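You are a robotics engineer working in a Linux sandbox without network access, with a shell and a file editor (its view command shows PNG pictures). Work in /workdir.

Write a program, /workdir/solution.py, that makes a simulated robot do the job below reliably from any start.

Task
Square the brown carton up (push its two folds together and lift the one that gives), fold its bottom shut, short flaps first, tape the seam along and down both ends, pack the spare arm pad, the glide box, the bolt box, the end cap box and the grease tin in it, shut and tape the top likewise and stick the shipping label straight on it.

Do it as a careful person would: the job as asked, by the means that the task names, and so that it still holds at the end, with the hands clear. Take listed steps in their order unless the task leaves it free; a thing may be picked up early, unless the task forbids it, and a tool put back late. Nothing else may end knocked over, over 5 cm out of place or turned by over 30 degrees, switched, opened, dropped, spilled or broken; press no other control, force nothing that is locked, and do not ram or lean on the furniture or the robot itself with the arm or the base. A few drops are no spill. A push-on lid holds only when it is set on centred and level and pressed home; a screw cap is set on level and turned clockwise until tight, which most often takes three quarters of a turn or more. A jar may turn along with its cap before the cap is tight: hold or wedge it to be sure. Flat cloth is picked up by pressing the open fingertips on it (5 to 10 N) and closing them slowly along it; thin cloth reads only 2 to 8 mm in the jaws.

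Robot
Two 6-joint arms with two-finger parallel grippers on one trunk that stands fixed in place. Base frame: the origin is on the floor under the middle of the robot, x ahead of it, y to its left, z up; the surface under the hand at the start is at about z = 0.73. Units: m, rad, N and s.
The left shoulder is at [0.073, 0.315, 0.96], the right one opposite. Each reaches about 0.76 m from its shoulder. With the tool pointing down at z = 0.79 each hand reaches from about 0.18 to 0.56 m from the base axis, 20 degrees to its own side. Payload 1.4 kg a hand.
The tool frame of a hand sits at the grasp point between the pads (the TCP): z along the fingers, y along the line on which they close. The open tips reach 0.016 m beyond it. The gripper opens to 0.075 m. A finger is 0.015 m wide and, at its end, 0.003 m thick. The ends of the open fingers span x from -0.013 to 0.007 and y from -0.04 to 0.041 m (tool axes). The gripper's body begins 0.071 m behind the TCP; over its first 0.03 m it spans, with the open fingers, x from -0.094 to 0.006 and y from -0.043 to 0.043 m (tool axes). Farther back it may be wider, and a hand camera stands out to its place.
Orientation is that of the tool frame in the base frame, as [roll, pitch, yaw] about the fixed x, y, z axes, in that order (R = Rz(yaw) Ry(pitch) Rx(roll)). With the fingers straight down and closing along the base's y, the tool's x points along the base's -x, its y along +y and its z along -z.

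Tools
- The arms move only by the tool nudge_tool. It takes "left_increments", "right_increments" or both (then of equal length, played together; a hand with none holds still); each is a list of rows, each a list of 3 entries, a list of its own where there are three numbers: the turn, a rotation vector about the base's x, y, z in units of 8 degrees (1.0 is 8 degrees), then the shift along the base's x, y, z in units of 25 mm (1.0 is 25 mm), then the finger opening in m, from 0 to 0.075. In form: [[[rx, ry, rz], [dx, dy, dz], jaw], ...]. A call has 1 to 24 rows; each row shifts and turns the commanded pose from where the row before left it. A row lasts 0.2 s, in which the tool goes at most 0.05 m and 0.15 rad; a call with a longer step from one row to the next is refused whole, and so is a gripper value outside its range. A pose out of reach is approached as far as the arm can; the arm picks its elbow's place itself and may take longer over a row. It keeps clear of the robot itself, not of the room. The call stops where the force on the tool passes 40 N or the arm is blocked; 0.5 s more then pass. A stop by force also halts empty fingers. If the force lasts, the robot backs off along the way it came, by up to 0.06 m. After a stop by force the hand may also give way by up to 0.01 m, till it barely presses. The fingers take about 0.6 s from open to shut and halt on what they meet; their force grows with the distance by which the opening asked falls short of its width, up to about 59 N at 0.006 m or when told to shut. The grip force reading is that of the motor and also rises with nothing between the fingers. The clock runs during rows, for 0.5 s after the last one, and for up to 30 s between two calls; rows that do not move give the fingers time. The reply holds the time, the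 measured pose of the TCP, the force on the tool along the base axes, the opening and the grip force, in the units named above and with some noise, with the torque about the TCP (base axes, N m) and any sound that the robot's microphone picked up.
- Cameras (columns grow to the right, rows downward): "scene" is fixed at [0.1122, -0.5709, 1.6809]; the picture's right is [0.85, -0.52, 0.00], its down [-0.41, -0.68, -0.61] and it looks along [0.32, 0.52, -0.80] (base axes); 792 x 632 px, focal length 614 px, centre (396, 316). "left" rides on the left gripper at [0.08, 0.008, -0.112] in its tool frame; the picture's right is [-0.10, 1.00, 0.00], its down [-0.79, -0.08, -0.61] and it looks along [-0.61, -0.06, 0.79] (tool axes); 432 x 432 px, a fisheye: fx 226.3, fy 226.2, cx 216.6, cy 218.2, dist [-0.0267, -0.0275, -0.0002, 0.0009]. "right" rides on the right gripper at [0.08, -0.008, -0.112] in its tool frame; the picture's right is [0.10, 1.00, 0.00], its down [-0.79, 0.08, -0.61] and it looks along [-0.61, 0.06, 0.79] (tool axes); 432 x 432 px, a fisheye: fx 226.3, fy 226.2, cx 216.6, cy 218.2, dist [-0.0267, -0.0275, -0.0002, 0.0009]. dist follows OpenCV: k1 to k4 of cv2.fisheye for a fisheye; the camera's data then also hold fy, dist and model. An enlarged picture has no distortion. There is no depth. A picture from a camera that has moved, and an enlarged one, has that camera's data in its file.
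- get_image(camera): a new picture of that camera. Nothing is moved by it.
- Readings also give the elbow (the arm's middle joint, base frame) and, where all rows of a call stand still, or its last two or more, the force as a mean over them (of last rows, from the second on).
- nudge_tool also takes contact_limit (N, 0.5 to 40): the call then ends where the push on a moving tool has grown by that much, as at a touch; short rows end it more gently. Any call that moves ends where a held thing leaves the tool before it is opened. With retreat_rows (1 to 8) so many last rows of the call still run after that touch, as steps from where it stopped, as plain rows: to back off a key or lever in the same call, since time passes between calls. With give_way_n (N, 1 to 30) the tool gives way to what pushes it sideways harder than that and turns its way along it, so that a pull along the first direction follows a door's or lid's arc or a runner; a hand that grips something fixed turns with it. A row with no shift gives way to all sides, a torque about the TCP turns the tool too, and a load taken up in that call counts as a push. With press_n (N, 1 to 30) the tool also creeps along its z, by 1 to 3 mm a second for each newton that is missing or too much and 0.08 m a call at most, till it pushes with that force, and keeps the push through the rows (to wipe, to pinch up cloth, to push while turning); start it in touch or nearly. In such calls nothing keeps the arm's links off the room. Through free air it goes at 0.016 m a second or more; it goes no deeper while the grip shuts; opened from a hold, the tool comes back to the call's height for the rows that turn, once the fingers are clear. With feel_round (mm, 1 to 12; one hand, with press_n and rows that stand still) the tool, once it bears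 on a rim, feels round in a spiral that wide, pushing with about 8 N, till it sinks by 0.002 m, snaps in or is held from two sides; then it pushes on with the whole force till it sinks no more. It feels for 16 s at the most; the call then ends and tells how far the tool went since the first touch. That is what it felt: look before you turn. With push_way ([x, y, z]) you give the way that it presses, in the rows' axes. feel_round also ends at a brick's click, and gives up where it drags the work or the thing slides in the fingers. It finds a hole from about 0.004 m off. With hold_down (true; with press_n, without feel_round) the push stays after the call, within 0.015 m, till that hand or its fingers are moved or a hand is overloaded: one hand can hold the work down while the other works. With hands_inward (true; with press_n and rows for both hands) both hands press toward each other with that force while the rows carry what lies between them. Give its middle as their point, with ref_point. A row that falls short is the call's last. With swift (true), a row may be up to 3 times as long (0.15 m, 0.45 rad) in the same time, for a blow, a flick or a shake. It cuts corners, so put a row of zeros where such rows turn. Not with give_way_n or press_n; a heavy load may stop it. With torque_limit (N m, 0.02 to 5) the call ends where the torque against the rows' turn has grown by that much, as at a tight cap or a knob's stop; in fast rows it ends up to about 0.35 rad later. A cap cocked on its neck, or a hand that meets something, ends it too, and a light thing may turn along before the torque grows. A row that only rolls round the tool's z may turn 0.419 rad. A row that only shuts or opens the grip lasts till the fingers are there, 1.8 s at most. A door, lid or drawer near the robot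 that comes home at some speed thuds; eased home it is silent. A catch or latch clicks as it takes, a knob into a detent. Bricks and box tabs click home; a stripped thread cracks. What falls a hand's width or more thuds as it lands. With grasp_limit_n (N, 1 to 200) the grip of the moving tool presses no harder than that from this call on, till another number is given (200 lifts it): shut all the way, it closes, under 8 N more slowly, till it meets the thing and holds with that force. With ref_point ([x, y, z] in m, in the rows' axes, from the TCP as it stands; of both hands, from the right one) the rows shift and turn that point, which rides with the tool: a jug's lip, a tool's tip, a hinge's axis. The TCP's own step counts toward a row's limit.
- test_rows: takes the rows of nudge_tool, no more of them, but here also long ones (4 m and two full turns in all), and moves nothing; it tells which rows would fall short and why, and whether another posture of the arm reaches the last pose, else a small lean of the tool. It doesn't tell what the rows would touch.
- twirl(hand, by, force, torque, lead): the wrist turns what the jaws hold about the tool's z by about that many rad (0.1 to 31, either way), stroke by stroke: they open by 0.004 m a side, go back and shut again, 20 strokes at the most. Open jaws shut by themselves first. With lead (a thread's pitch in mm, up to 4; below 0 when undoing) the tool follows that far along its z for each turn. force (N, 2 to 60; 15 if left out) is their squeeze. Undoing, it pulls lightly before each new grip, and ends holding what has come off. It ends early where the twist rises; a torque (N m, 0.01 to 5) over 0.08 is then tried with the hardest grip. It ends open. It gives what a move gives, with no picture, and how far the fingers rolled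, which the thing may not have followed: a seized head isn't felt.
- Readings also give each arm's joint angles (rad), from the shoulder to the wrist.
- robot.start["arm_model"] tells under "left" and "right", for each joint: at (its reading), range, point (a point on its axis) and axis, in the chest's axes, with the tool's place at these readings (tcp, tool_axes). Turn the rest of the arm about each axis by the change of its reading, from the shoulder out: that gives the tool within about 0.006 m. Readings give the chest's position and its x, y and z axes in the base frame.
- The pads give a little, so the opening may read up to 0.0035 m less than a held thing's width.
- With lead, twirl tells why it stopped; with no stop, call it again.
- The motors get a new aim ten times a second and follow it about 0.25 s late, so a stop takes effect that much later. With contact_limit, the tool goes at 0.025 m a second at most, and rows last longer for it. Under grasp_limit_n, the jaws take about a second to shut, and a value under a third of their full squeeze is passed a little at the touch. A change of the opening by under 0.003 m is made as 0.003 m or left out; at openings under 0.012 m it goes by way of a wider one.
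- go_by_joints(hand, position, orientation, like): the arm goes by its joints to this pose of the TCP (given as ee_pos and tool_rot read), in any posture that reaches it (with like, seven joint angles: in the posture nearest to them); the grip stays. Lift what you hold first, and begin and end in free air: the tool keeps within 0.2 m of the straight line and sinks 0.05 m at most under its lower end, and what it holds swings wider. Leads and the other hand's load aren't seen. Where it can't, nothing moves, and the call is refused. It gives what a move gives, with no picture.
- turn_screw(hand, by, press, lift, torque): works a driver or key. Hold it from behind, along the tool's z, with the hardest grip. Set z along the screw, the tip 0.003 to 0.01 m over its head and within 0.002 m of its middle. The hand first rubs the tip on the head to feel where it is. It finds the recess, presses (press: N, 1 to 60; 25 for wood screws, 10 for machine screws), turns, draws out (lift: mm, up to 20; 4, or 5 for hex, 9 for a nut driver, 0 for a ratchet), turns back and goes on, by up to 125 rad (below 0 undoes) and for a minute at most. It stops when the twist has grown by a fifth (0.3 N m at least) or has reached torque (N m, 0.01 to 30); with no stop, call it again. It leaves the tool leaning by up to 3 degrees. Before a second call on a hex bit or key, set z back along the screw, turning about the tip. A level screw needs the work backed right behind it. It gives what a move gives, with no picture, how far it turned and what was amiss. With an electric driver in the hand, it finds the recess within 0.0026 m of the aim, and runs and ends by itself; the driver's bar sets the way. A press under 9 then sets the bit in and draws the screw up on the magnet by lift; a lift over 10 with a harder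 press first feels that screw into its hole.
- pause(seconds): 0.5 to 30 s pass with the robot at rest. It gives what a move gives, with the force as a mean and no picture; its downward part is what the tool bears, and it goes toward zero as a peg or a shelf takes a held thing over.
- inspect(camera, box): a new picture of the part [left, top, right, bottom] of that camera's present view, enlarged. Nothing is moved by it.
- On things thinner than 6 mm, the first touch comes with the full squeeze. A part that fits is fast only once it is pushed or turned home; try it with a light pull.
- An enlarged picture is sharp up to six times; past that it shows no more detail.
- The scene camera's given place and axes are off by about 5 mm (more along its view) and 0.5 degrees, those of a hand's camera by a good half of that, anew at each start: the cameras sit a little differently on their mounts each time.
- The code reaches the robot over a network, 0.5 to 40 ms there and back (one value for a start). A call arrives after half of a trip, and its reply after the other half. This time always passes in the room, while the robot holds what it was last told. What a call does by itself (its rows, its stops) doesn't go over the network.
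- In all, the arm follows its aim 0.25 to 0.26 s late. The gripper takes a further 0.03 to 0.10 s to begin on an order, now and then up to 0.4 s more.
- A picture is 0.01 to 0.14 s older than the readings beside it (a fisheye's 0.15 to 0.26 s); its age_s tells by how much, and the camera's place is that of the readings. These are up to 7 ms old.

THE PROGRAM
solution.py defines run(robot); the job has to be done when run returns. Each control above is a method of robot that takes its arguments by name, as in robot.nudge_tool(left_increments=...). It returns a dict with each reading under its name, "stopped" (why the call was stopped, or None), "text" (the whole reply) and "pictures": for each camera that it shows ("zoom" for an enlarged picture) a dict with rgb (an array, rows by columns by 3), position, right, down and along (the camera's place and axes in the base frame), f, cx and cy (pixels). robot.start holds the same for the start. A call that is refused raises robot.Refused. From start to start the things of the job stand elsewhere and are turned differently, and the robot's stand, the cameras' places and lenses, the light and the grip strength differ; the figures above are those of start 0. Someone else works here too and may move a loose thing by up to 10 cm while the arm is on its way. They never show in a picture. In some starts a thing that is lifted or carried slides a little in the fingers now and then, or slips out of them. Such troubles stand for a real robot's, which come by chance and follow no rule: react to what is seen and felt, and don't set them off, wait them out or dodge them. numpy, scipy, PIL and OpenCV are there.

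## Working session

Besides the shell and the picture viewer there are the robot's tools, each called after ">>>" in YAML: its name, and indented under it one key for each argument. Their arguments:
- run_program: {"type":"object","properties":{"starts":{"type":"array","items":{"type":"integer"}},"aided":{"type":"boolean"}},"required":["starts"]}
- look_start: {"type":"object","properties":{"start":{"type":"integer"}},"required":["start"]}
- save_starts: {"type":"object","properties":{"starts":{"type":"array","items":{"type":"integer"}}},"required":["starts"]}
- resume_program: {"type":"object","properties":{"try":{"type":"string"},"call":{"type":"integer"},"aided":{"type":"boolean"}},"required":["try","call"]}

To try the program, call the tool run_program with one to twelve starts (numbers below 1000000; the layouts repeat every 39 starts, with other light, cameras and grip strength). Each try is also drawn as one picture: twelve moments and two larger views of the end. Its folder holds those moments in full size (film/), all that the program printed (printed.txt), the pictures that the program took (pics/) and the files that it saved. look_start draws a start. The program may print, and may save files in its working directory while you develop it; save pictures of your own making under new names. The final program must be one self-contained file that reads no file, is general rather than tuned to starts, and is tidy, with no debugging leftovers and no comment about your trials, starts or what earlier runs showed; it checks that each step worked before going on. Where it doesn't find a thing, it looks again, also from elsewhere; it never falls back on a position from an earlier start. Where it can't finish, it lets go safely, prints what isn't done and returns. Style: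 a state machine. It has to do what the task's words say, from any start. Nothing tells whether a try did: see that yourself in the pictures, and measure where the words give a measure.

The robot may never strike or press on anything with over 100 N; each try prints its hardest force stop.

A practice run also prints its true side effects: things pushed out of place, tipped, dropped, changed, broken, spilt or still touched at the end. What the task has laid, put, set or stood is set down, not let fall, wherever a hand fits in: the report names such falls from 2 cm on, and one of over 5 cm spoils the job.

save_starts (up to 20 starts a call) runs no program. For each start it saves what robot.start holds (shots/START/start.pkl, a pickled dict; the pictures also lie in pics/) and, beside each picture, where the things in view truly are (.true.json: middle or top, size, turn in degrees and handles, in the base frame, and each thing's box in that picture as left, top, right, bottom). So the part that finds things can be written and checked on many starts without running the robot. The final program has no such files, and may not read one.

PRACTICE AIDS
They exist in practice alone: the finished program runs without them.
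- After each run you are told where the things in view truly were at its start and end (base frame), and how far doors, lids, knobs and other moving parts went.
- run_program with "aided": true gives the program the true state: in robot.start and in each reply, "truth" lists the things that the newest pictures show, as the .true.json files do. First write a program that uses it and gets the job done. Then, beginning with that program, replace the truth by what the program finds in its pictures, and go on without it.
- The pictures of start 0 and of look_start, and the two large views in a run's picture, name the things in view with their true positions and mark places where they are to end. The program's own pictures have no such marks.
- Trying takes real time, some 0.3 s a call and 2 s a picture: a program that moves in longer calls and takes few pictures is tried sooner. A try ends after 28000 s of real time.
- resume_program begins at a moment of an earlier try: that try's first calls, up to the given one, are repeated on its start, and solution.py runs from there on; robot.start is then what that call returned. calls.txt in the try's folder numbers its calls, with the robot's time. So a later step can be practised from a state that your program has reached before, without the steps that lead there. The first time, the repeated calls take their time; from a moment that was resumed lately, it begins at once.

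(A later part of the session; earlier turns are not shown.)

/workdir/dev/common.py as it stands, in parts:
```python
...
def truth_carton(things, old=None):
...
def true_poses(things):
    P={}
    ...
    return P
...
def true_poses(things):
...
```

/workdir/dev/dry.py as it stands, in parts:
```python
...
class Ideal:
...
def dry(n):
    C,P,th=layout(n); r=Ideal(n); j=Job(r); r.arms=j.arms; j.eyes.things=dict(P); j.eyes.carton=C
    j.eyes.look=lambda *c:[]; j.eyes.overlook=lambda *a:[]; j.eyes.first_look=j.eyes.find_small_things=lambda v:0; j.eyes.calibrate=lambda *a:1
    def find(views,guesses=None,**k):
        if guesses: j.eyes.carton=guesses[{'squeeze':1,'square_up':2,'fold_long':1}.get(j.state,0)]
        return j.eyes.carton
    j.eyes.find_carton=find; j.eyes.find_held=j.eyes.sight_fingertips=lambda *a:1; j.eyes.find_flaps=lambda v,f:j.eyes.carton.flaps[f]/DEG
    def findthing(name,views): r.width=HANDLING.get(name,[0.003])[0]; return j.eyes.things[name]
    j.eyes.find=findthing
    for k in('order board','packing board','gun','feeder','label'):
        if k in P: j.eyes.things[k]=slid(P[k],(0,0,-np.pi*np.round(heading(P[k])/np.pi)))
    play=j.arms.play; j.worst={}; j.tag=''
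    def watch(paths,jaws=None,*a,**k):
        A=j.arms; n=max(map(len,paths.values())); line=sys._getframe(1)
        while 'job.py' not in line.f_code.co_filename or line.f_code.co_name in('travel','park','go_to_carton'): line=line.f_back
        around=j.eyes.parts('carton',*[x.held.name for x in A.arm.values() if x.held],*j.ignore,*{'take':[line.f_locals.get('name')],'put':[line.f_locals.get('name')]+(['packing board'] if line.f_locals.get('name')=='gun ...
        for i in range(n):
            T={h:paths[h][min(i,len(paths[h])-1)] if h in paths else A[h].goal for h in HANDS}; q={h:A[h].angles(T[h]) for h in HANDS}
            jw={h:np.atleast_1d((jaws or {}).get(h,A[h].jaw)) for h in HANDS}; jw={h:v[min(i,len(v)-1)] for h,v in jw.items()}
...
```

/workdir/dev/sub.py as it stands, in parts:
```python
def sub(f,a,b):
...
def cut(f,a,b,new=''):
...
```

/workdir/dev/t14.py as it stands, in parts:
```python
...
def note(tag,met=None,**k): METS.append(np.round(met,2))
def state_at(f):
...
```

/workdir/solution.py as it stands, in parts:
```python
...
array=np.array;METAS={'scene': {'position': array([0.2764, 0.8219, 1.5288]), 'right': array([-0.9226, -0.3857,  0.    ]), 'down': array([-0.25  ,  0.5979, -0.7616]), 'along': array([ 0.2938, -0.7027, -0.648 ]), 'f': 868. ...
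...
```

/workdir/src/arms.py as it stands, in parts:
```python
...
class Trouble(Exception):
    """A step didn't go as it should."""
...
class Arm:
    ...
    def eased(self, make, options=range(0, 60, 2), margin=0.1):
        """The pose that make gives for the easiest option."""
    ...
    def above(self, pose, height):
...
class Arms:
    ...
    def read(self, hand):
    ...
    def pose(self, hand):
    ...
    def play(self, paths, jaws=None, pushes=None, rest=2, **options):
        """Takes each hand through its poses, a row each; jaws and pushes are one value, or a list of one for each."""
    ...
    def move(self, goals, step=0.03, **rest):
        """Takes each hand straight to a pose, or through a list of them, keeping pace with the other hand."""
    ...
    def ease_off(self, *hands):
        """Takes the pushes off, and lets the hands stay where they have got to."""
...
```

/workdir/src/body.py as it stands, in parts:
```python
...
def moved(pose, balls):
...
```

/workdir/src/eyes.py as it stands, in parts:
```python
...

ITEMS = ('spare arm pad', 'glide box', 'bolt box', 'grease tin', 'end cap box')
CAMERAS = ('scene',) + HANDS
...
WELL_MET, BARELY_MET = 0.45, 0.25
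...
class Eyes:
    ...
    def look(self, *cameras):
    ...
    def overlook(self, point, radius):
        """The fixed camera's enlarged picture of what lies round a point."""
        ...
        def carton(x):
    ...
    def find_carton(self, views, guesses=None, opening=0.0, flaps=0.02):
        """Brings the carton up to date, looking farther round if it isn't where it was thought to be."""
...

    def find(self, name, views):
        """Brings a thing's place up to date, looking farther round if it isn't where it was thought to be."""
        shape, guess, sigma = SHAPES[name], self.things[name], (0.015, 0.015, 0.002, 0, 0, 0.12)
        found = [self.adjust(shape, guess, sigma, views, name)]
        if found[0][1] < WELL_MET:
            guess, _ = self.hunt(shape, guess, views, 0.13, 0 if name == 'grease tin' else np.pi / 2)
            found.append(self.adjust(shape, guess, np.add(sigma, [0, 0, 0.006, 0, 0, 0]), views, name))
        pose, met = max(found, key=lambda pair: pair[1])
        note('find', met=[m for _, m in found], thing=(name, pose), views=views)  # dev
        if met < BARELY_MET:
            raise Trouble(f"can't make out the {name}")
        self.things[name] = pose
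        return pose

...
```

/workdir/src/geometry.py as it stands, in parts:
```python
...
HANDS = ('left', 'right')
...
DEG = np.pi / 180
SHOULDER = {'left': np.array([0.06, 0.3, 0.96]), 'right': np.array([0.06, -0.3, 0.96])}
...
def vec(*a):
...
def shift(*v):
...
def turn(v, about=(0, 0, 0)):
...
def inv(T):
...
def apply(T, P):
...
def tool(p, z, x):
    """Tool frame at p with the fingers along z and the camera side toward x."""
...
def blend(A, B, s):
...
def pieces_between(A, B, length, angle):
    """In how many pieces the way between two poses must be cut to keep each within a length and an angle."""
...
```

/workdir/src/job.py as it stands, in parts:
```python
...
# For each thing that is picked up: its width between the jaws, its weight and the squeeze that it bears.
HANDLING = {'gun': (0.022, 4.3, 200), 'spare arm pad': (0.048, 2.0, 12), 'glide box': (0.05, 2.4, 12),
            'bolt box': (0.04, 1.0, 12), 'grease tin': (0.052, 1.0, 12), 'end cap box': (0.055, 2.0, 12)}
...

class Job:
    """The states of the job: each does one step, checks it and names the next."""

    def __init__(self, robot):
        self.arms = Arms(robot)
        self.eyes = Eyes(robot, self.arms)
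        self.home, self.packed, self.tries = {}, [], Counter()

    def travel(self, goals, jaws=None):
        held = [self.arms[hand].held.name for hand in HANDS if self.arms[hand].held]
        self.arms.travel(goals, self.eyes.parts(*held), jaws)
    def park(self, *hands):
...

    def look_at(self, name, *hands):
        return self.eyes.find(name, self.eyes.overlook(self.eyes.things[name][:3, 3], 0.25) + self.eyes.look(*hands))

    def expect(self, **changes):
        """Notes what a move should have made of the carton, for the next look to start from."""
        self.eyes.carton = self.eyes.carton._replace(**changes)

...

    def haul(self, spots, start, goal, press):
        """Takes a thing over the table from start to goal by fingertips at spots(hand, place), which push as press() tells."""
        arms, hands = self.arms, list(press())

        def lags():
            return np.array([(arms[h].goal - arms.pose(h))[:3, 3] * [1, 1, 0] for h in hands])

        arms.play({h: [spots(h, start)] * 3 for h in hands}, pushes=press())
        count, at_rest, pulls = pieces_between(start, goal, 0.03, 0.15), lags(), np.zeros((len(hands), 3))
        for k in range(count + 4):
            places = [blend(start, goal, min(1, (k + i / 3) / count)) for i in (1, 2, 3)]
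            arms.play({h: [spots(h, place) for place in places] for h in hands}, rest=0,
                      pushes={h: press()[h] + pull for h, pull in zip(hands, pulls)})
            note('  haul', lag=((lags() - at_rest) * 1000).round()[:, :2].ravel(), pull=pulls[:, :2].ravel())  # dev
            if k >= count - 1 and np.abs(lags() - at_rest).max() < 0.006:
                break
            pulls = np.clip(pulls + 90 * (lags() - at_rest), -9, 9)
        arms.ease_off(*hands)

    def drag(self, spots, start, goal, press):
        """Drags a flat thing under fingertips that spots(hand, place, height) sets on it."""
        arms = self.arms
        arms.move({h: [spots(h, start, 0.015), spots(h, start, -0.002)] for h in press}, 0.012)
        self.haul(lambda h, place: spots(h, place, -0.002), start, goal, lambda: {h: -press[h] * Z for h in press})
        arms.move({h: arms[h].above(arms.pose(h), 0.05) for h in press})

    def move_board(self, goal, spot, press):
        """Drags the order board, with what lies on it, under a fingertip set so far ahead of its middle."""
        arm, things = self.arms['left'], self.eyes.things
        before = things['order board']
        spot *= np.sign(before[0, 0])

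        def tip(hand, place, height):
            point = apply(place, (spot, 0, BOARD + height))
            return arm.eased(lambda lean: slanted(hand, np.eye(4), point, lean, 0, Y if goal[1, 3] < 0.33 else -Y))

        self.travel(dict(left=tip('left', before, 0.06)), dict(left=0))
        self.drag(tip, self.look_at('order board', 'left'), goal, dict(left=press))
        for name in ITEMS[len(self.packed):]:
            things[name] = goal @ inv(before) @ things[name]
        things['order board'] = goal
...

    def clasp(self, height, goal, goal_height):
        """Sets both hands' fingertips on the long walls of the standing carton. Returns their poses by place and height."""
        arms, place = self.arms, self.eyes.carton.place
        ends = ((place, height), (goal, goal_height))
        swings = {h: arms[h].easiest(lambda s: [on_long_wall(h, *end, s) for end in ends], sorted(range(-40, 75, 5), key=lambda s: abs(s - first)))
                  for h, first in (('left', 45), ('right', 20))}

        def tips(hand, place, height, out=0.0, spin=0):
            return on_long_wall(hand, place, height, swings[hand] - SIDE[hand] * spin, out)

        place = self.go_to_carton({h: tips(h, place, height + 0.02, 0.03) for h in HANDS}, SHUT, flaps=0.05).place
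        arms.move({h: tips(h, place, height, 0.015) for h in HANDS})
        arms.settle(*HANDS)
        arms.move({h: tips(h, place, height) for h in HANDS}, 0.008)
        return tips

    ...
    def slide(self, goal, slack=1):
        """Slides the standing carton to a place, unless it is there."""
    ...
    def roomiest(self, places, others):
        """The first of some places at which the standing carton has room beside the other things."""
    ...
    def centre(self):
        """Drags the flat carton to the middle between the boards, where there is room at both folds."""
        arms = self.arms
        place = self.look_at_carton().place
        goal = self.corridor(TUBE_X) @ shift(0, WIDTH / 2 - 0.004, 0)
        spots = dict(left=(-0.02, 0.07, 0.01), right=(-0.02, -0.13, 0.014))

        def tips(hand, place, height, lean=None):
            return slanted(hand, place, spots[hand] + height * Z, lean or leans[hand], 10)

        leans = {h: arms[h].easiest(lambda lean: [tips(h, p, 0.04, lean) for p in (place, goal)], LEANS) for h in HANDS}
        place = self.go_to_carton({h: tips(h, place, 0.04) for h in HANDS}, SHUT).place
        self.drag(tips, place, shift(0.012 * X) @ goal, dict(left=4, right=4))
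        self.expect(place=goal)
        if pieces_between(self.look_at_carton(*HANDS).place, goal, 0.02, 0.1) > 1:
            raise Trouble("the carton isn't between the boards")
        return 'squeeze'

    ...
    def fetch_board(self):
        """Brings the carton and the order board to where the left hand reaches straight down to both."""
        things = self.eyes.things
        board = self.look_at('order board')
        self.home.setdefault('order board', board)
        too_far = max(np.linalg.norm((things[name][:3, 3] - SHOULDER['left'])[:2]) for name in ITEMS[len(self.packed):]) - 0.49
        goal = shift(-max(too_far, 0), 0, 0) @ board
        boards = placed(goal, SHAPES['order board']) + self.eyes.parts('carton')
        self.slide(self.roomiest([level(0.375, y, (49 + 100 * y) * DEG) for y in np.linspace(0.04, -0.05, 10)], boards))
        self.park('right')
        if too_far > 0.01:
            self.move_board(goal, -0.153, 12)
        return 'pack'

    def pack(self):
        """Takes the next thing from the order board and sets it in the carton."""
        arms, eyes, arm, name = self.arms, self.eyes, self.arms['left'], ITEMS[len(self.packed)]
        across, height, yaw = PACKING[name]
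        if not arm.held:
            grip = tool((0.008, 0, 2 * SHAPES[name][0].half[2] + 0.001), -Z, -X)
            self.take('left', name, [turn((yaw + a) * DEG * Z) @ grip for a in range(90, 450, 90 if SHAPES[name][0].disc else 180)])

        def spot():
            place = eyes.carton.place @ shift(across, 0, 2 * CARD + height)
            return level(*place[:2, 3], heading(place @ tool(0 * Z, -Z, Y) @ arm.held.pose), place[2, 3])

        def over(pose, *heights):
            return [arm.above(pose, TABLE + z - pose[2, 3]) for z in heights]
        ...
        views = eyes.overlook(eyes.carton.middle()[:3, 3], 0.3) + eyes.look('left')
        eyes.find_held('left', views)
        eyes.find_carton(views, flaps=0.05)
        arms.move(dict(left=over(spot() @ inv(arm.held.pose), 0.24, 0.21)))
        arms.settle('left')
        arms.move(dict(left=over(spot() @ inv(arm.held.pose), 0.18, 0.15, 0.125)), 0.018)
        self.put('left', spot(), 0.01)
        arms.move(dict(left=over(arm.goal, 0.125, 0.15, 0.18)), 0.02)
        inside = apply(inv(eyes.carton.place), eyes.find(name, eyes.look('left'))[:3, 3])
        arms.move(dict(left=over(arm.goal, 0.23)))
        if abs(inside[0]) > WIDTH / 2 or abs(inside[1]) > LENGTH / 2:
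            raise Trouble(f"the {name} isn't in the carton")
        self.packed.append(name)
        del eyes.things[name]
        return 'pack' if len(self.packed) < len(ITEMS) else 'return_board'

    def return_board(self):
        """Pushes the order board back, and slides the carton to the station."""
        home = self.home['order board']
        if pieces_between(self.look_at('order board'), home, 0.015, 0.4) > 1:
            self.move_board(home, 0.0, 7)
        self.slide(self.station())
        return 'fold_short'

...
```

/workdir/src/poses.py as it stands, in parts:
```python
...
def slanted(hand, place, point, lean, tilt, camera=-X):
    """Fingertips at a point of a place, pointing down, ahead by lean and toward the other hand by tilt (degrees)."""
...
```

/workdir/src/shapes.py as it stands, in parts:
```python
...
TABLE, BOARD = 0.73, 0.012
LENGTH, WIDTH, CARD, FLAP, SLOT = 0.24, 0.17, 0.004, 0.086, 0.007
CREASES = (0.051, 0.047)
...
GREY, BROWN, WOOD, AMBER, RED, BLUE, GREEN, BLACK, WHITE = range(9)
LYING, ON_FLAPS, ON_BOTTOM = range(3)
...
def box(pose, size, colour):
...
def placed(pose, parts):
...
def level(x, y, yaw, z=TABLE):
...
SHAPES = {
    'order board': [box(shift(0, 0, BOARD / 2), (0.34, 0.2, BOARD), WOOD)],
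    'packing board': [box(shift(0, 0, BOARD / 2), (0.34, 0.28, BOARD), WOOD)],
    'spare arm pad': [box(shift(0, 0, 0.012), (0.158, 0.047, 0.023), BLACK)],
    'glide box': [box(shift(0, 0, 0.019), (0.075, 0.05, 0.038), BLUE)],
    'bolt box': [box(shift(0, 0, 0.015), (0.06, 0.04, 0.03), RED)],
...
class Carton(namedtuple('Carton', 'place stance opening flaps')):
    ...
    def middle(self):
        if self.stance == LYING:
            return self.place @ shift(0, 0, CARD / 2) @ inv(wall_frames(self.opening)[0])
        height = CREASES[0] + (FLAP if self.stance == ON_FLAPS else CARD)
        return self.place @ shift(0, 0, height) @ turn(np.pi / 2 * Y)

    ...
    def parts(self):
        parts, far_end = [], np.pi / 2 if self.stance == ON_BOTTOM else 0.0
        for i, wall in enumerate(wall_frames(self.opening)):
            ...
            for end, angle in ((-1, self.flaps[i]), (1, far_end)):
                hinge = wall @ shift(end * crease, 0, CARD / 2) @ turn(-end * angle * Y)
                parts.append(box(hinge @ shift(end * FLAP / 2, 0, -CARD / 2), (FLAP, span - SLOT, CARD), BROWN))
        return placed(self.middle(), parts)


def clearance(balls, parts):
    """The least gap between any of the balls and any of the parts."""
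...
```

```bash
cd /workdir && cat dev/sub.py && python3 - <<'E'
exec(open('/workdir/dev/sub.py').read())
cut('job',"HANDLING = {","\n\nclass Job:","""HANDLING = {'gun': (0.022, 4.3, 200), 'spare arm pad': (0.05, 2.0, 20), 'glide box': (0.05, 2.4, 12),
            'bolt box': (0.04, 1.0, 12), 'end cap box': (0.055, 2.0, 12), 'grease tin': (0.052, 1.0, 12)}
# The load goes in as two stacks in the middle, out of the flaps' way. For each thing: its place in the carton, its turn
# in the jaws, and the hand's lean and offset with which both the wrist and the camera clear the short flaps.
PACKING = {'spare arm pad': ((0.034, -0.018, 0.0), 90, 14, 0.006), 'glide box': ((-0.034, -0.006, 0.0), 90, 7, 0.01),
           'bolt box': ((0.034, 0.0, 0.024), 90, 0, 0.006), 'end cap box': ((-0.034, 0.0, 0.038), 0, 0, 0.004),
           'grease tin': ((0.034, 0.0, 0.054), 90, 0, 0.002)}
""")
sub('eyes',"'bolt box', 'grease tin', 'end cap box')","'bolt box', 'end cap box', 'grease tin')")
cut('job',"    def haul(","    def clasp(",'''    def haul(self, spots, start, goal, press):
        """Takes a thing over the table from start to goal by fingertips at spots(hand, place), which push as press() tells."""
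        arms, hands = self.arms, list(press())

        def lags():
            return np.array([(arms[h].goal - arms.pose(h))[:3, 3] * [1, 1, 0] for h in hands])

        arms.play({h: [spots(h, start)] * 4 for h in hands}, pushes=press())
        count, at_rest, pulls = pieces_between(start, goal, 0.03, 0.15), lags(), np.zeros((len(hands), 3))
        for k in range(count + 4):
            places = [blend(start, goal, min(1, (k + i / 3) / count)) for i in (1, 2, 3)]
            arms.play({h: [spots(h, place) for place in places] for h in hands}, rest=0,
                      pushes={h: press()[h] + pull for h, pull in zip(hands, pulls)})
            note('  haul', lag=((lags() - at_rest) * 1000).round()[:, :2].ravel(), pull=pulls[:, :2].ravel())  # dev
            if k >= count - 1 and np.abs(lags() - at_rest).max() < 0.006:
                break
            # The harder a hand presses, the softer its wrist is sideways.
            pulls = np.clip(pulls + 380 / np.linalg.norm(press()[hands[0]]) * (lags() - at_rest), -6, 6)
        arms.ease_off(*hands)

    def drag(self, hands, spots, start, goal, weight):
        """Drags a flat thing under fingertips that spots(hand, place, height) sets on it."""
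        arms, press = self.arms, 3 + weight
        arms.move({h: [spots(h, start, 0.015), spots(h, start, -0.002)] for h in hands}, 0.012)
        ways = {h: (spots(h, goal, 0) - spots(h, start, 0))[:3, 3] * [1, 1, 0] for h in hands}
        pushes = {h: 0.28 * (press + weight) * way / max(np.linalg.norm(way), 0.02) - press * Z for h, way in ways.items()}
        self.haul(lambda h, place: spots(h, place, -0.002), start, goal, lambda: pushes)
        arms.move({h: arms[h].above(arms.pose(h), 0.06) for h in hands})

    def move_board(self, goal):
        """Drags the order board, with what lies on it, under a fingertip set where there is room."""
        arm, things, load = self.arms['left'], self.eyes.things, ITEMS[len(self.packed):]
        before, parts = things['order board'], self.eyes.parts('order board')
        spots = [np.sign(before[0, 0]) * vec(x, y, 0) for x in np.linspace(0, -0.075, 11) for y in (0, -0.012, 0.012)]
        spot = max(spots, key=lambda spot: min(clearance(moved(before, np.array([[*spot[:2], 0.03, 0]])), parts), 0.04))

        def tip(hand, place, height):
            point = apply(place, spot + (BOARD + height) * Z)
            return arm.eased(lambda lean: slanted(hand, np.eye(4), point, lean, 0, Y if goal[1, 3] < 0.33 else -Y))

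        self.travel(dict(left=tip('left', before, 0.06)), dict(left=0))
        start = self.look_at('order board', 'left')
        if pieces_between(start, before, 0.012, 0.1) == 1:
            self.drag(['left'], tip, start, goal, 4.5 + sum(HANDLING[name][1] for name in load))
            things['order board'] = blend(start, goal, 0.7)
        found = self.look_at('order board', 'left', sure=False)
        things.update({name: found @ inv(before) @ things[name] for name in load})
        if pieces_between(found, goal, 0.025, 0.3) > 1:
            raise Trouble("the order board didn't follow")

''')
sub('job',"""    def look_at(self, name, *hands):
        return self.eyes.find(name, self.eyes.overlook(self.eyes.things[name][:3, 3], 0.25) + self.eyes.look(*hands))""",
"""    def look_at(self, name, *hands, sure=True):
        return self.eyes.find(name, self.eyes.overlook(self.eyes.things[name][:3, 3], 0.25) + self.eyes.look(*hands), sure)""")
sub('eyes',"def find(self, name, views):","def find(self, name, views, sure=True):")
sub('eyes',"""        if found[0][1] < WELL_MET:
            guess, _""","""        if found[0][1] < WELL_MET or not sure:
            guess, _""")
sub('job',"self.drag(tips, place, shift(0.012 * X) @ goal, dict(left=4, right=4))","self.drag(HANDS, tips, place, shift(0.008 * X) @ goal, 1)")
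cut('job',"        too_far = max(","        return 'pack'\n","""        too_far = max(np.linalg.norm((things[name][:3, 3] - SHOULDER['left'])[:2]) for name in ITEMS[len(self.packed):]) - 0.515
        goal = shift(-(too_far + 0.03) * (too_far > 0) * X) @ board
        boards = placed(goal, SHAPES['order board']) + self.eyes.parts('carton')
        self.slide(self.roomiest([level(0.375, y, (49 + 100 * y) * DEG) for y in np.linspace(0.04, -0.05, 10)], boards))
        self.park('right')
        if too_far > 0:
            self.move_board(goal)
""")
sub('job',"self.move_board(home, 0.0, 7)","self.move_board(home)")
sub('job',"""        across, height, yaw = PACKING[name]
        if not arm.held:
            grip = tool((0.008, 0, 2 * SHAPES[name][0].half[2] + 0.001), -Z, -X)""","""        inside, yaw, lean, offset = PACKING[name]
        if not arm.held:
            grip = tool((offset, 0, 2 * SHAPES[name][0].half[2] + 0.002), (np.tan(lean * DEG), 0, -1), -X)""")
sub('job',"place = eyes.carton.place @ shift(across, 0, 2 * CARD + height)","place = eyes.carton.place @ shift(inside + 2 * CARD * Z)")
sub('job',"""        inside = apply(inv(eyes.carton.place), eyes.find(name, eyes.look('left'))[:3, 3])
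        arms.move(dict(left=over(arm.goal, 0.23)))
        if abs(inside[0]) > WIDTH / 2 or abs(inside[1]) > LENGTH / 2:""","""        x, y, _ = apply(inv(eyes.carton.place), eyes.find(name, eyes.look('left'))[:3, 3])
        arms.move(dict(left=over(arm.goal, 0.23)))
        if abs(x) > WIDTH / 2 or abs(y) > LENGTH / 2:""")
E
sed -i 's/def findthing(name,views):/def findthing(name,views,*a):/' dev/dry.py; dev/dd 2>&1 | cut -c1-220
```

```text
def sub(f,a,b):
    f='/workdir/'+(f if '/' in f else 'src/'+f+'.py'); s=open(f).read(); assert s.count(a)==1,(f,a,s.count(a)); open(f,'w').write(s.replace(a,b))
def cut(f,a,b,new=''):
    f='/workdir/'+(f if '/' in f else 'src/'+f+'.py'); s=open(f).read(); assert s.count(a)==1,(f,a,s.count(a)); i=s.index(a); k=s.index(b,i) if b else len(s); open(f,'w').write(s[:i]+new+s[k:])
0 stand_up reach l 0.024@403 +3
0 tape trunk r 0.023@511
1 stand_up reach l 0.009@403 +3; trunk r 0.027@390
1 fetch_board TROUBLE the order board didn't follow [592, 179]
2 squeeze around l -0.005@335 end cap; around r -0.001@288 packing
2 square_up around l -0.004@288 end cap
2 stand_up reach l -0.035@403 +3
2 fetch_board TROUBLE the order board didn't follow [592, 179]
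3 stand_up reach l 0.012@403 +3; trunk r 0.029@390
3 fetch_board TROUBLE the order board didn't follow [592, 179]
4 stand_up reach l -0.035@403 +3; trunk r 0.023@390
5 stand_up reach l -0.025@403 +3; trunk r 0.027@390
5 fetch_board TROUBLE the order board didn't follow [592, 179]
6 survey trunk l 0.029@236; trunk r 0.029@236
6 squeeze around l 0.002@317 order b; around r 0.000@288 packing
6 tape trunk r 0.020@511
7 survey trunk l 0.029@236; around r 0.003@236 gun; trunk r 0.029@236
7 stand_up reach l -0.035@403 +3; trunk r 0.026@390
7 tape trunk r 0.023@97
7 lay_gun trunk r 0.029@117
7 tape trunk r 0.023@97
7 lay_gun trunk r 0.029@115
7 return_gun trunk r 0.022@124
7 label trunk r 0.029@664
8 squeeze around r 0.004@304 packing
8 stand_up reach l -0.035@403 +3; trunk r 0.024@390
8 fetch_board TROUBLE the order board didn't follow [592, 179]
9 squeeze around l -0.002@335 end cap; around r 0.002@288 packing
9 square_up around l -0.000@288 end cap
9 fetch_board TROUBLE the order board didn't follow [592, 179]
10 squeeze around l 0.002@335 spare a
10 square_up around l 0.004@288 spare a
10 stand_up reach l -0.035@403 +3; trunk r 0.027@390
11 squeeze around l 0.003@335 spare a
11 stand_up reach l -0.035@403 +3; trunk r 0.027@390
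12 survey trunk l 0.029@236; around r 0.003@236 gun; trunk r 0.029@236
12 squeeze around l -0.001@335 order b; around r -0.003@304 packing
12 square_up around l -0.001@288 order b
12 stand_up reach l -0.035@403 +3; trunk r 0.026@390
13 stand_up reach l -0.035@403 +3; trunk r 0.028@390
13 fetch_board TROUBLE the order board didn't follow [592, 179]
14 stand_up reach l -0.011@403 +3
14 fetch_board TROUBLE the order board didn't follow [592, 179]
15 fetch_board TROUBLE the order board didn't follow [592, 179]
16 stand_up reach l -0.035@403 +3; trunk r 0.024@390
16 fetch_board TROUBLE the order board didn't follow [592, 179]
17 stand_up reach l 0.029@403 +3; trunk r 0.025@390
17 tape trunk r 0.022@511
18 stand_up reach l -0.035@403 +3; trunk r 0.025@390
19 turn_gun around r 0.000@120 label
19 squeeze around r -0.005@288 gun
19 stand_up trunk r 0.023@390
19 tape around r 0.004@97 label
19 tape around r 0.004@97 label; trunk r 0.020@511
19 return_gun around r 0.000@97 label
```

```bash
cd /workdir && python3 - <<'E'
exec(open('/workdir/dev/sub.py').read())
sub('job',"""    def expect(self""","""    def look_at_board(self, guess, *hands):
        \"\"\"Finds the order board near a guess; what lies on it has gone along.\"\"\"
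        things = self.eyes.things
        before, things['order board'] = things['order board'], guess
        board = self.look_at('order board', *hands, sure=False)
        things.update({name: board @ inv(before) @ things[name] for name in ITEMS[len(self.packed):]})
        return board

    def expect(self""")
cut('job',"        arm, things, load = self.arms['left']","        spots = [np.sign","""        arm, before, parts = self.arms['left'], self.eyes.things['order board'], self.eyes.parts('order board')
""")
cut('job',"        start = self.look_at('order board', 'left')","            raise Trouble(\"the order board didn't follow\")","""        start = self.look_at_board(before, 'left')
        if pieces_between(start, before, 0.012, 0.1) > 1:
            raise Trouble('the order board has been moved')
        self.drag(['left'], tip, start, goal, 4.5 + sum(HANDLING[name][1] for name in ITEMS[len(self.packed):]))
        if pieces_between(self.look_at_board(blend(start, goal, 0.7), 'left'), goal, 0.025, 0.3) > 1:
""")
sub('job',"""        board = self.look_at('order board')
        self.home""","""        board = self.look_at_board(things['order board'])
        self.home""")
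sub('job',"if pieces_between(self.look_at('order board'), home, 0.015, 0.4) > 1:","if pieces_between(self.look_at_board(self.eyes.things['order board']), home, 0.025, 0.3) > 1:")
sub('dev/dry.py',"    j.eyes.find=findthing\n","""    j.eyes.find=findthing
    board=j.look_at_board; j.look_at_board=lambda g,*h: board(blend(j.eyes.things['order board'],g,1/0.7),*h)
""")
E
dev/dd 2>&1 | grep -E "board|pack |TROUBLE|rror" | grep -v "squeeze\|square_up" | cut -c1-220
```

```text
(no output)
```

```bash
cd /workdir && python3 dev/build.py resume=073_start2:fetch_board RETRIES=1
```

```text
resume 073_start2 call 321
```

>>> resume_program:
  try: "073_start2"
  call: 321
  aided: true

```text
start 2: the program ran to its end; ended at 642 s after 129 calls; force stops 0; side effects: order board was pushed out of place; picture: runs/075_start2/film.png
truly, at the start (base frame, m): brown carton middle [0.418, 0.022, 0.732], turned -82.0 degrees; spare arm pad middle [0.763, 0.298, 0.754], turned -86.0 degrees; brown carton inside top [0.374, 0.016, 0.818], turned -82.0 degrees; glide box middle [0.551, 0.322, 0.761], turned -86.0 degrees; bolt box middle [0.645, 0.334, 0.757], turned -86.0 degrees; end cap box middle [0.558, 0.227, 0.759], turned 4.0 degrees; grease tin middle [0.662, 0.24, 0.757], turned -86.0 degrees; shipping label middle [0.533, -0.491, 0.817], turned -86.0 degrees; brown carton back bottom flap middle [0.347, -0.159, 0.742], turned to 0.0 degrees (shut 90.0, open 0.0); brown carton back wall middle [0.44, -0.146, 0.742], turned to 178.0 degrees (shut 90.0, open 0.0); brown carton front bottom flap middle [0.325, 0.01, 0.732], turned to 0.0 degrees (shut 90.0, open 0.0); brown carton left bottom flap middle [0.324, 0.045, 0.739], turned to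 0.0 degrees (shut 90.0, open 0.0); teal work t-shirt middle [0.477, 0.622, 0.774], its own corners (two of the hem, then the upper outer ends) [[0.383, 0.614, 0.734], [0.488, 0.642, 0.732], [0.397, 0.494, 0.742], [0.408, 0.682, 0.731]], the middle of its top edge [0.588, 0.59, 0.734], 12% lying open; brown carton left wall middle [0.413, 0.057, 0.739], turned to 2.0 degrees (shut 90.0, open 0.0); brown carton back top flap middle [0.533, -0.134, 0.742], turned to 0.0 degrees (shut 90.0, open 0.0); brown carton front top flap middle [0.511, 0.035, 0.732], turned to 0.0 degrees (shut 90.0, open 0.0)
truly, at the end (base frame, m): brown carton middle [0.325, -0.064, 0.782], turned 141.0 degrees; spare arm pad middle [0.41, 0.022, 0.749], turned -40.0 degrees; glide box middle [0.362, -0.022, 0.755], turned 142.0 degrees; end cap box middle [0.338, 0.226, 0.759], turned 1.0 degrees; grease tin middle [0.443, 0.238, 0.757], turned -87.0 degrees; shipping label middle [0.533, -0.491, 0.817], turned -86.0 degrees; red tape gun middle [0.378, -0.468, 0.771], turned 45.0 degrees; order board middle [0.451, 0.288, 0.736], turned -87.0 degrees; packing board middle [0.513, -0.422, 0.736], turned -86.0 degrees; label feeder middle [0.559, -0.489, 0.779], turned -86.0 degrees; teal work t-shirt middle [0.477, 0.622, 0.774], its own corners (two of the hem, then the upper outer ends) [[0.383, 0.614, 0.734], [0.488, 0.642, 0.732], [0.397, 0.494, 0.742], [0.408, 0.682, 0.731]], the middle of its top edge [0.588, 0.59, 0.734], 12% lying open; brown carton right top flap middle [0.286, 0.08, 0.872], turned to 1.2 degrees (shut 90.0, open 0.0); brown carton front top flap middle [0.325, -0.065, 0.876], turned to -1.4 degrees (shut 90.0, open 0.0); brown carton back top flap middle [0.435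, 0.072, 0.876], turned to -1.5 degrees (shut 90.0, open 0.0); brown carton left top flap middle [0.474, -0.073, 0.872], turned to -0.0 degrees (shut 90.0, open 0.0); brown carton right wall middle [0.285, 0.081, 0.782], turned to 89.6 degrees (shut 90.0, open 0.0)
truly, parts that move: brown carton back bottom flap turns from 90 (shut) to 0 (open) degrees: 0 at the start, 0 to 90.4 on the way, 90.3 at the end; brown carton back wall turns from 90 (shut) to 0 (open) degrees: 178 at the start, 90.4 to 178 on the way, 90.4 at the end; brown carton front bottom flap turns from 90 (shut) to 0 (open) degrees: 0 at the start, 0 to 90.4 on the way, 90.3 at the end; brown carton left bottom flap turns from 90 (shut) to 0 (open) degrees: 0 at the start, 0 to 92.8 on the way, 90 at the end; brown carton left wall turns from 90 (shut) to 0 (open) degrees: 2 at the start, 2 to 89.6 on the way, 89.6 at the end; brown carton back top flap turns from 90 (shut) to 0 (open) degrees: 0 at the start, -2.6 to 0.5 on the way, -1.5 at the end; brown carton front top flap turns from 90 (shut) to 0 (open) degrees: 0 at the start, -1.7 to 1.1 on the way, -1.4 at the end; brown carton left top flap turns from 90 (shut) to 0 (open) degrees: -0 at the start, -0 to -0 on the way, -0 at the end
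pack: the jaws don't get round the end cap box
pack: the jaws don't get round the end cap box
```

```bash
cd /workdir; grep -v "roll \|ribs" runs/075_start2/log.txt | cut -c1-190 | sed 's/ tilt -\?0 open [0-9.]* bot [0-9/]*//'
```

```text
322 find met [0.81 0.88] order board at 0.669 0.292 0.729 4 err 1.9 1.8 -0.6 mm 0.2 deg
326 carton met [0.62] at 0.411 -0.051 43 open 90 flaps -0/0/-3/2 err [2. 3.3 2.6] -0.5 top 1/-0/0/-0
332   haul lag [-0. 1. -0. 2.] pull [0. 0. 0. 0.]
333   haul lag [-0. 0. 0. 1.] pull [-0. 0. -0. 0.1]
334   haul lag [-1. 2. 2. 1.] pull [-0. 0. 0. 0.1]
340 carton met [0.63] at 0.378 0.009 49 open 90 flaps -0/1/-2/1 err [1.2 2.6 2.7] -0.4 top 1/-0/0/-0
344 find met [0.71 0.70] order board at 0.666 0.294 0.732 4 err -0.4 3.8 2.4 mm 0.2 deg
347   haul lag [-5. 1.] pull [0. 0.]
348   haul lag [22. -2.] pull [-0.1 0. ]
349   haul lag [24. -2.] pull [ 0.4 -0. ]
350   haul lag [11. -2.] pull [ 0.9 -0.1]
351   haul lag [11. -2.] pull [ 1.1 -0.1]
352   haul lag [ 6. -1.] pull [ 1.3 -0.1]
353   haul lag [3. 0.] pull [ 1.5 -0.2]
354   haul lag [5. 1.] pull [ 1.5 -0.2]
358 find met [0.32 0.68] order board at 0.447 0.290 0.730 3 err -1.4 2.6 0.2 mm -0.4 deg
358 == pack t=497
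361 find met [0.75] spare arm pad at 0.544 0.294 0.743 -87 err 0.7 1.6 0.2 mm -0.3 deg
362    down75 l dp [ 0 -3 -3] F [0.2 0.5 0.3] jaw 74.9
364    down75 l dp [1 0 5] F [-0.3 -0. -0.2] jaw 74.9
367    grip l dp [ 0 2 -2] F [-0. -0.3 0.4] jaw 49.8
371 held met [0.49] moved [ 2.1 -0.1 0.2] turned [0.1 1. 0.5] spare arm pad at 0.415 0.025 0.948 -41 err 5.7 4.1 0.8 mm -0.0 deg
371 carton met [0.59] at 0.376 0.010 51 open 90 flaps 3/-0/-2/0 err [-0.5 3.5 2.8] 0.9 top 1/-0/0/-0
379    set l dp [0 0 5] F [ 0.7 -0.5 -2.4] jaw 49.8
382 find met [0.55] spare arm pad at 0.415 0.025 0.738 -39 err 5.0 0.5 -1.3 mm 0.2 deg
383 == pack t=534
386 find met [0.41 0.47] glide box at 0.334 0.326 0.743 -87 err 2.5 3.9 1.3 mm -0.0 deg
387    down75 l dp [-6 0 -2] F [ 0.3 -0.2 1.5] jaw 74.9
390    down75 l dp [ 0 2 -1] F [ 0.3 -0.5 -0.7] jaw 74.9
392    grip l dp [ 0 2 -1] F [-0.1 -0.6 0.7] jaw 49.8
396 held met [0.44 0.41 0.42 0.33 0.25] moved [ 1. -0.6 0.8] turned [-0.1 -0.7 -0.1] glide box at 0.358 -0.024 0.932 140 err 4.7 0.5 3.4 mm -0.5 deg
396 carton met [0.58] at 0.380 0.010 51 open 90 flaps 3/-0/-2/1 err [-0.6 2.3 2.9] 0.3 top 1/-0/0/-0
404    set l dp [2 1 6] F [ 0. -0.4 -2.1] jaw 49.0
407 find met [0.77] glide box at 0.362 -0.021 0.738 142 err 2.0 1.6 1.8 mm 0.1 deg
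408 == pack t=575
411 find met [0.54] bolt box at 0.430 0.335 0.743 -88 err 3.3 2.7 0.5 mm -0.8 deg
412    down75 l dp [-5 2 -3] F [ 0. -0.6 1.1] jaw 74.9
415    down75 l dp [2 2 2] F [ 0.1 -0.6 -2.1] jaw 74.9
417    grip l dp [1 1 0] F [-0.2 -0.1 0.1] jaw 39.5
421 held met [0.44 0.37 0.41 0.23 0.17] moved [1.5 0.1 1.8] turned [-0.1 -0.7 0.1] bolt box at 0.398 0.035 0.932 141 err 5.4 1.2 1.8 mm -0.0 deg
421 carton met [0.58] at 0.376 0.005 51 open 90 flaps 1/1/-2/1 err [-0.4 1.6 2.9] -0.0 top -1/-0/0/-0
428    set l dp [ 1 -1 5] F [-0.1 0.1 -1.5] jaw 39.5
431 find met [0.34 0.32] bolt box at 0.397 0.032 0.762 140 err -0.2 1.8 1.1 mm 0.3 deg
432 == pack t=614
435 find met [0.62] end cap box at 0.337 0.227 0.742 1 err 0.8 1.6 -0.1 mm 0.5 deg
436    down75 l dp [ 14 -16 24] F [ 2.3 2.9 -13.7] jaw 74.9
437    TROUBLE pack the jaws don't get round the end cap box T[0.377 0.003 0.782] a[0.00 0.00 1.00] b-129 top -1/-0/-2/10 F [ 2 3 -14] [ 1 1 -7]
444 find met [0.65] end cap box at 0.338 0.227 0.742 1 err 1.9 1.3 -0.3 mm 0.2 deg
445    down75 l dp [ 14 -13 25] F [ 2.4 2.7 -15. ] jaw 74.9
446    TROUBLE pack the jaws don't get round the end cap box T[0.377 0.003 0.782] a[-0.00 0.00 1.00] b-129 top -1/-0/-3/12 F [ 2 3 -15] [0 0 1]
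```

```bash
cd /workdir && sed -n 1,28p dev/common.py && python3 - <<'E'
exec(open('/workdir/dev/lab.py').read())
np.set_printoptions(precision=1,suppress=True)
seen={}
for f in sorted(glob.glob('runs/073_start*/pics/*.true.json'))[::3]:
    d=json.load(open(f)); T=d if isinstance(d,list) else d.get('things',d.get('truth'))
    try: box=truth_carton(T)
    except Exception as e: continue
    if not box: continue
    K,th,fl=box
    if abs(th/DEG-90)>1.5: continue
    for t in T:
        if 'flap' in t['name'] or 'wall' in t['name']:
            a=[v for k,v in t.items() if 'turn' in k or 'angle' in k]
            key=(t['name'],round(float(np.ravel(a[0])[0])/15) if a and np.size(a[0])==1 else 0)
            if key not in seen and ('front' in key[0] or 'left' in key[0] or 'back' in key[0]): seen[key]=1; print(t['name'][13:],{k:v for k,v in t.items() if k not in('name','middle','box')},apply(inv(K),vec(*t['middle']))*1000)
E
```

```text
np.set_printoptions(precision=3,suppress=True,linewidth=190)
WALLS=('front','left','back','right')
def truth_carton(things, old=None):
    T={t['name'][13:]:t for t in things if t['name'].startswith('brown carton')}
    th=[T[w+' wall']['now'] for w in('left','right') if w+' wall' in T]+[180-T[w+' wall']['now'] for w in('back',) if w+' wall' in T]
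    if not th and not old: return None
    th=np.mean(th)*DEG if th else old[1]
    W=dict(zip(WALLS,wall_frames(th))); A=[];B=[]; fl=dict(old[2]) if old else {}
    for i,w in enumerate(WALLS):
        t=T.get(w+' wall') if w!='front' else T.get('')
        if t: A.append(W[w][:3,3]); B.append(t['centre'])
        for e,n in((-1,'bottom'),(1,'top')):
            t=T.get(f'{w} {n} flap')
            if t:
                a=t['now']*DEG; out=e*np.cos(a)*X+np.sin(a)*Z; inw=np.cos(a)*Z-e*np.sin(a)*X
                F=W[w]@frame(np.column_stack([out,np.cross(inw,out),inw]),e*CREASES[i%2]*X); fl[w,e]=t['now']
                A+=[F[:3,3],apply(F,[FLAP/2,0,0]),F[:3,3]+0.1*np.cross(F[:3,0],F[:3,2])]; B+=[t['pivot'],t['centre'],vec(*t['pivot'])+0.1*vec(*t['axis'])]
    if len(A)<3: return old
    A,B=np.array(A),np.array(B,float); a,b=A.mean(0),B.mean(0)
    R=Rotation.align_vectors(B-b,A-a)[0].as_matrix()
    return frame(R,b-R@a),th,fl
NAMES={'order board':('order board',90),'packing board':('packing board',90),'label feeder':('feeder',90),'shipping label':('label',90),'red tape gun':('gun',0)}
def true_poses(things):
    P={}
    for t in things:
        n,a=NAMES.get(t['name'],(t['name'],0))
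        if n in SHAPES: P[n]=frame(rot(Z*(t.get('yaw',0)+a)*DEG),t['centre'])@shift(0.005*(n=='feeder')*np.sign(np.cos((t.get('yaw',0)+a)*DEG)),0,0 if n in('gun','label') else -SHAPES[n][0].half[2])
    return P
```

```bash
cd /workdir && python3 - <<'E'
exec(open('/workdir/dev/lab.py').read())
np.set_printoptions(precision=1,suppress=True)
seen={}
for f in sorted(glob.glob('runs/073_start*/n*_carton.pkl')):
    st=pickle.load(open(f,'rb'))['state']; K,th,fl=st['box']
    if abs(th/DEG-90)>1.5: continue
    for n,t in st['truth'].items():
        if 'flap' in n and ('back' in n or 'left' in n):
            key=(n,round(t['now']/30))
            p=apply(inv(K),vec(*t['pivot']))*1000
            if key not in seen and abs(abs(p[0])-49)<5: seen[key]=1; print(n[13:],t['now'],'pivot',p,'centre',apply(inv(K),vec(*t['centre']))*1000,t.get('size'),'Kz %.4f'%K[2,3])
E
grep -h "carton met" runs/073_start*/log.txt | sed 's/.*open \([0-9]*\) flaps \([^ ]*\) err \(\[[^]]*\]\).*/\1 \2 \3/' | awk '$1>85' | tr '\n' ';' | cut -c1-2500
```

```text
back bottom flap 0.0 pivot [-51.   -0.5  86.6] centre [-94.    0.1  86.6] None Kz 0.8185
left bottom flap 0.0 pivot [-46.8 121.5   0.4] centre [-89.8 122.2   0.4] None Kz 0.8185
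back top flap 0.0 pivot [50.8  0.3 86.4] centre [93.7 -0.4 86.4] None Kz 0.8185
left top flap 0.0 pivot [ 46.9 121.7   0.2] centre [ 89.7 122.1   0.2] None Kz 0.8185
back bottom flap 53.5 pivot [-50.8   1.1  86.4] centre [-76.8   1.2  52.4] None Kz 0.8662
left bottom flap 93.3 pivot [-46.7 121.7   0. ] centre [-44.7  78.8   0.1] None Kz 0.8662
back bottom flap 90.1 pivot [-50.9   0.6  86.8] centre [-50.8   0.5  43.8] None Kz 0.8662
89 -0/0/1/-0 [-1.8 6. 0.5];86 -0/0/1/-0 [-1.2 8.2 0.5];88 2/1/0/-0 [1.7 0.4 0.9];88 2/1/1/0 [0.3 2.2 0.7];90 1/90/-2/90 [1.4 0.4 0.8];90 1/90/-2/102 [ 1.9 -0.1 0.8];90 0/91/-3/102 [-1.4 3.9 0.8];90 54/91/55/90 [0. 4.4 0.8];90 55/91/55/90 [0. 4.4 0.8];90 53/91/53/90 [-0.8 3.8 0.8];90 90/90/91/90 [-2.4 4.7 0.8];90 92/90/92/90 [-2.2 2.8 0.8];90 92/90/92/90 [-0.7 4.3 0.9];90 91/90/93/90 [-0.7 4.3 0.7];90 1/-0/1/0 [0.4 2. 2.7];90 1/0/0/1 [0.2 3.4 2.7];90 1/1/0/2 [-0.4 2.7 2.7];90 2/1/1/1 [2. 7.2 2.9];90 3/1/-1/1 [-1. 3.7 2.9];89 -0/0/-0/-0 [-0.2 3.8 -5.1];89 0/0/0/-0 [2. 3.6 0.9];88 2/0/0/-1 [0.3 5.3 0.7];90 1/90/-1/91 [1. 1.7 0.9];90 0/90/-1/100 [1.3 1.9 0.9];90 -1/90/-3/100 [-1.7 2.6 0.7];90 54/90/55/90 [0.9 1.6 0.7];90 55/89/55/90 [0.9 1.6 0.7];90 54/89/52/90 [1. 2.5 0.8];90 90/90/90/90 [0.8 4.1 0.8];90 91/90/91/90 [2.3 2.9 0.7];90 91/90/92/90 [-0.5 2.2 0.7];90 91/90/92/90 [-0.1 5.9 0.7];90 0/-0/1/1 [1.7 0.2 2.7];90 -0/0/-4/2 [1.9 2.5 2.6];90 -0/1/-3/1 [1.5 2.2 2.7];88 0/-1/0/0 [ 0.2 2.7 -2.6];91 2/0/0/1 [-0.5 -0.6 0.9];91 2/0/0/0 [-0.6 -0.4 0.7];90 -0/89/-1/90 [ 0.6 -0.7 0.9];90 -0/89/-1/90 [ 0.6 -0.8 0.9];90 -1/89/-2/89 [-1.5 3.2 0.7];90 55/90/54/90 [0. 0.7 0.8];90 55/90/55/90 [0.1 0.7 0.8];90 55/90/54/90 [-1.4 1.2 0.9];90 90/90/90/90 [-0.9 4. 0.8];90 91/90/92/90 [-0.5 1. 0.8];90 91/90/94/90 [-1.5 0.7 0.9];90 91/90/94/90 [-1.5 0.2 0.7];90 2/-1/1/1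 [-0.2 0.6 2.7];90 2/-1/-1/1 [-0.7 1.6 2.6];90 2/-1/1/2 [0. 0. 2.7];90 2/0/-0/2 [-1.9 0.4 2.9];
```

```bash
cd /workdir && python3 - <<'E'
exec(open('/workdir/dev/sub.py').read())
sub('shapes',"""                hinge = wall @ shift(end * crease, 0, CARD / 2) @ turn(-end * angle * Y)
                parts.append(box(hinge @ shift(end * FLAP / 2, 0, -CARD / 2), (FLAP, span - SLOT, CARD), BROWN))""",
"""                hinge = wall @ shift(end * crease * X) @ turn(-end * angle * Y)
                parts.append(box(hinge @ shift(end * FLAP / 2 * X), (FLAP, span - SLOT, CARD), BROWN))""")
sub('shapes',"height = CREASES[0] + (FLAP if self.stance == ON_FLAPS else CARD)","height = CREASES[0] + (FLAP if self.stance == ON_FLAPS else CARD / 2)")
E
cat > dev/t23.py <<'E'
__name__='x'
exec(open('/workdir/dev/t14.py').read())
np.set_printoptions(precision=1,suppress=True)
for f in ['075_start2/n0371','075_start2/n0396','075_start2/n0421','073_start5/n0396','073_start19/n0366','073_start19/n0384']:
  j,V,st=state_at('runs/'+f+'_carton.pkl'); K=st['gauge']@st['box'][0]; c0=j.eyes.carton; P=true_poses(st['truth'].values()); h=j.arms['left'].held
  out=[]
  for views in (V,V[1:],V[:1]):
    METS=[]; j.eyes.carton=c0; c=j.eyes.find_carton(views,flaps=0.05); out+=[(c.middle()-K)[:2,3]*1000,METS[0]]
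  print(f,*out,'held err',((j.arms.pose('left')@h.pose)-st['gauge']@P[h.name])[:3,3]*1000)
E
python3 dev/t23.py
```

```text
075_start2/n0371 [0.5 2.6] [0.5 0.5] [4.1 1.1] [0.7] [-0.9 -1.6] [0.5] held err [5.7 4.1 0.8]
075_start2/n0396 [-1.2  1.5] [0.6] [0.9 2.5] [0.6] [-1.  -0.1] [0.8] held err [4.7 0.5 3.4]
075_start2/n0421 [-0.4  0. ] [0.6] [0.8 1.3] [0.5] [-0.9 -0.7] [0.8] held err [5.4 1.2 1.8]
073_start5/n0396 [-1.6 -0.1] [0.7] [-1.8 -0.3] [0.5] [-1.6 -0. ] [0.8] held err [0.5 0.1 0.8]
073_start19/n0366 [-0.5  2.9] [0.5] [2.2 6.2] [0.6] [-1.4  1.3] [0.8] held err [4.5 3.7 5.9]
073_start19/n0384 [-0.9  2.2] [0.6] [1.1 4.5] [0.6] [-1.5  1.7] [0.8] held err [3.3 2.8 5.7]
```

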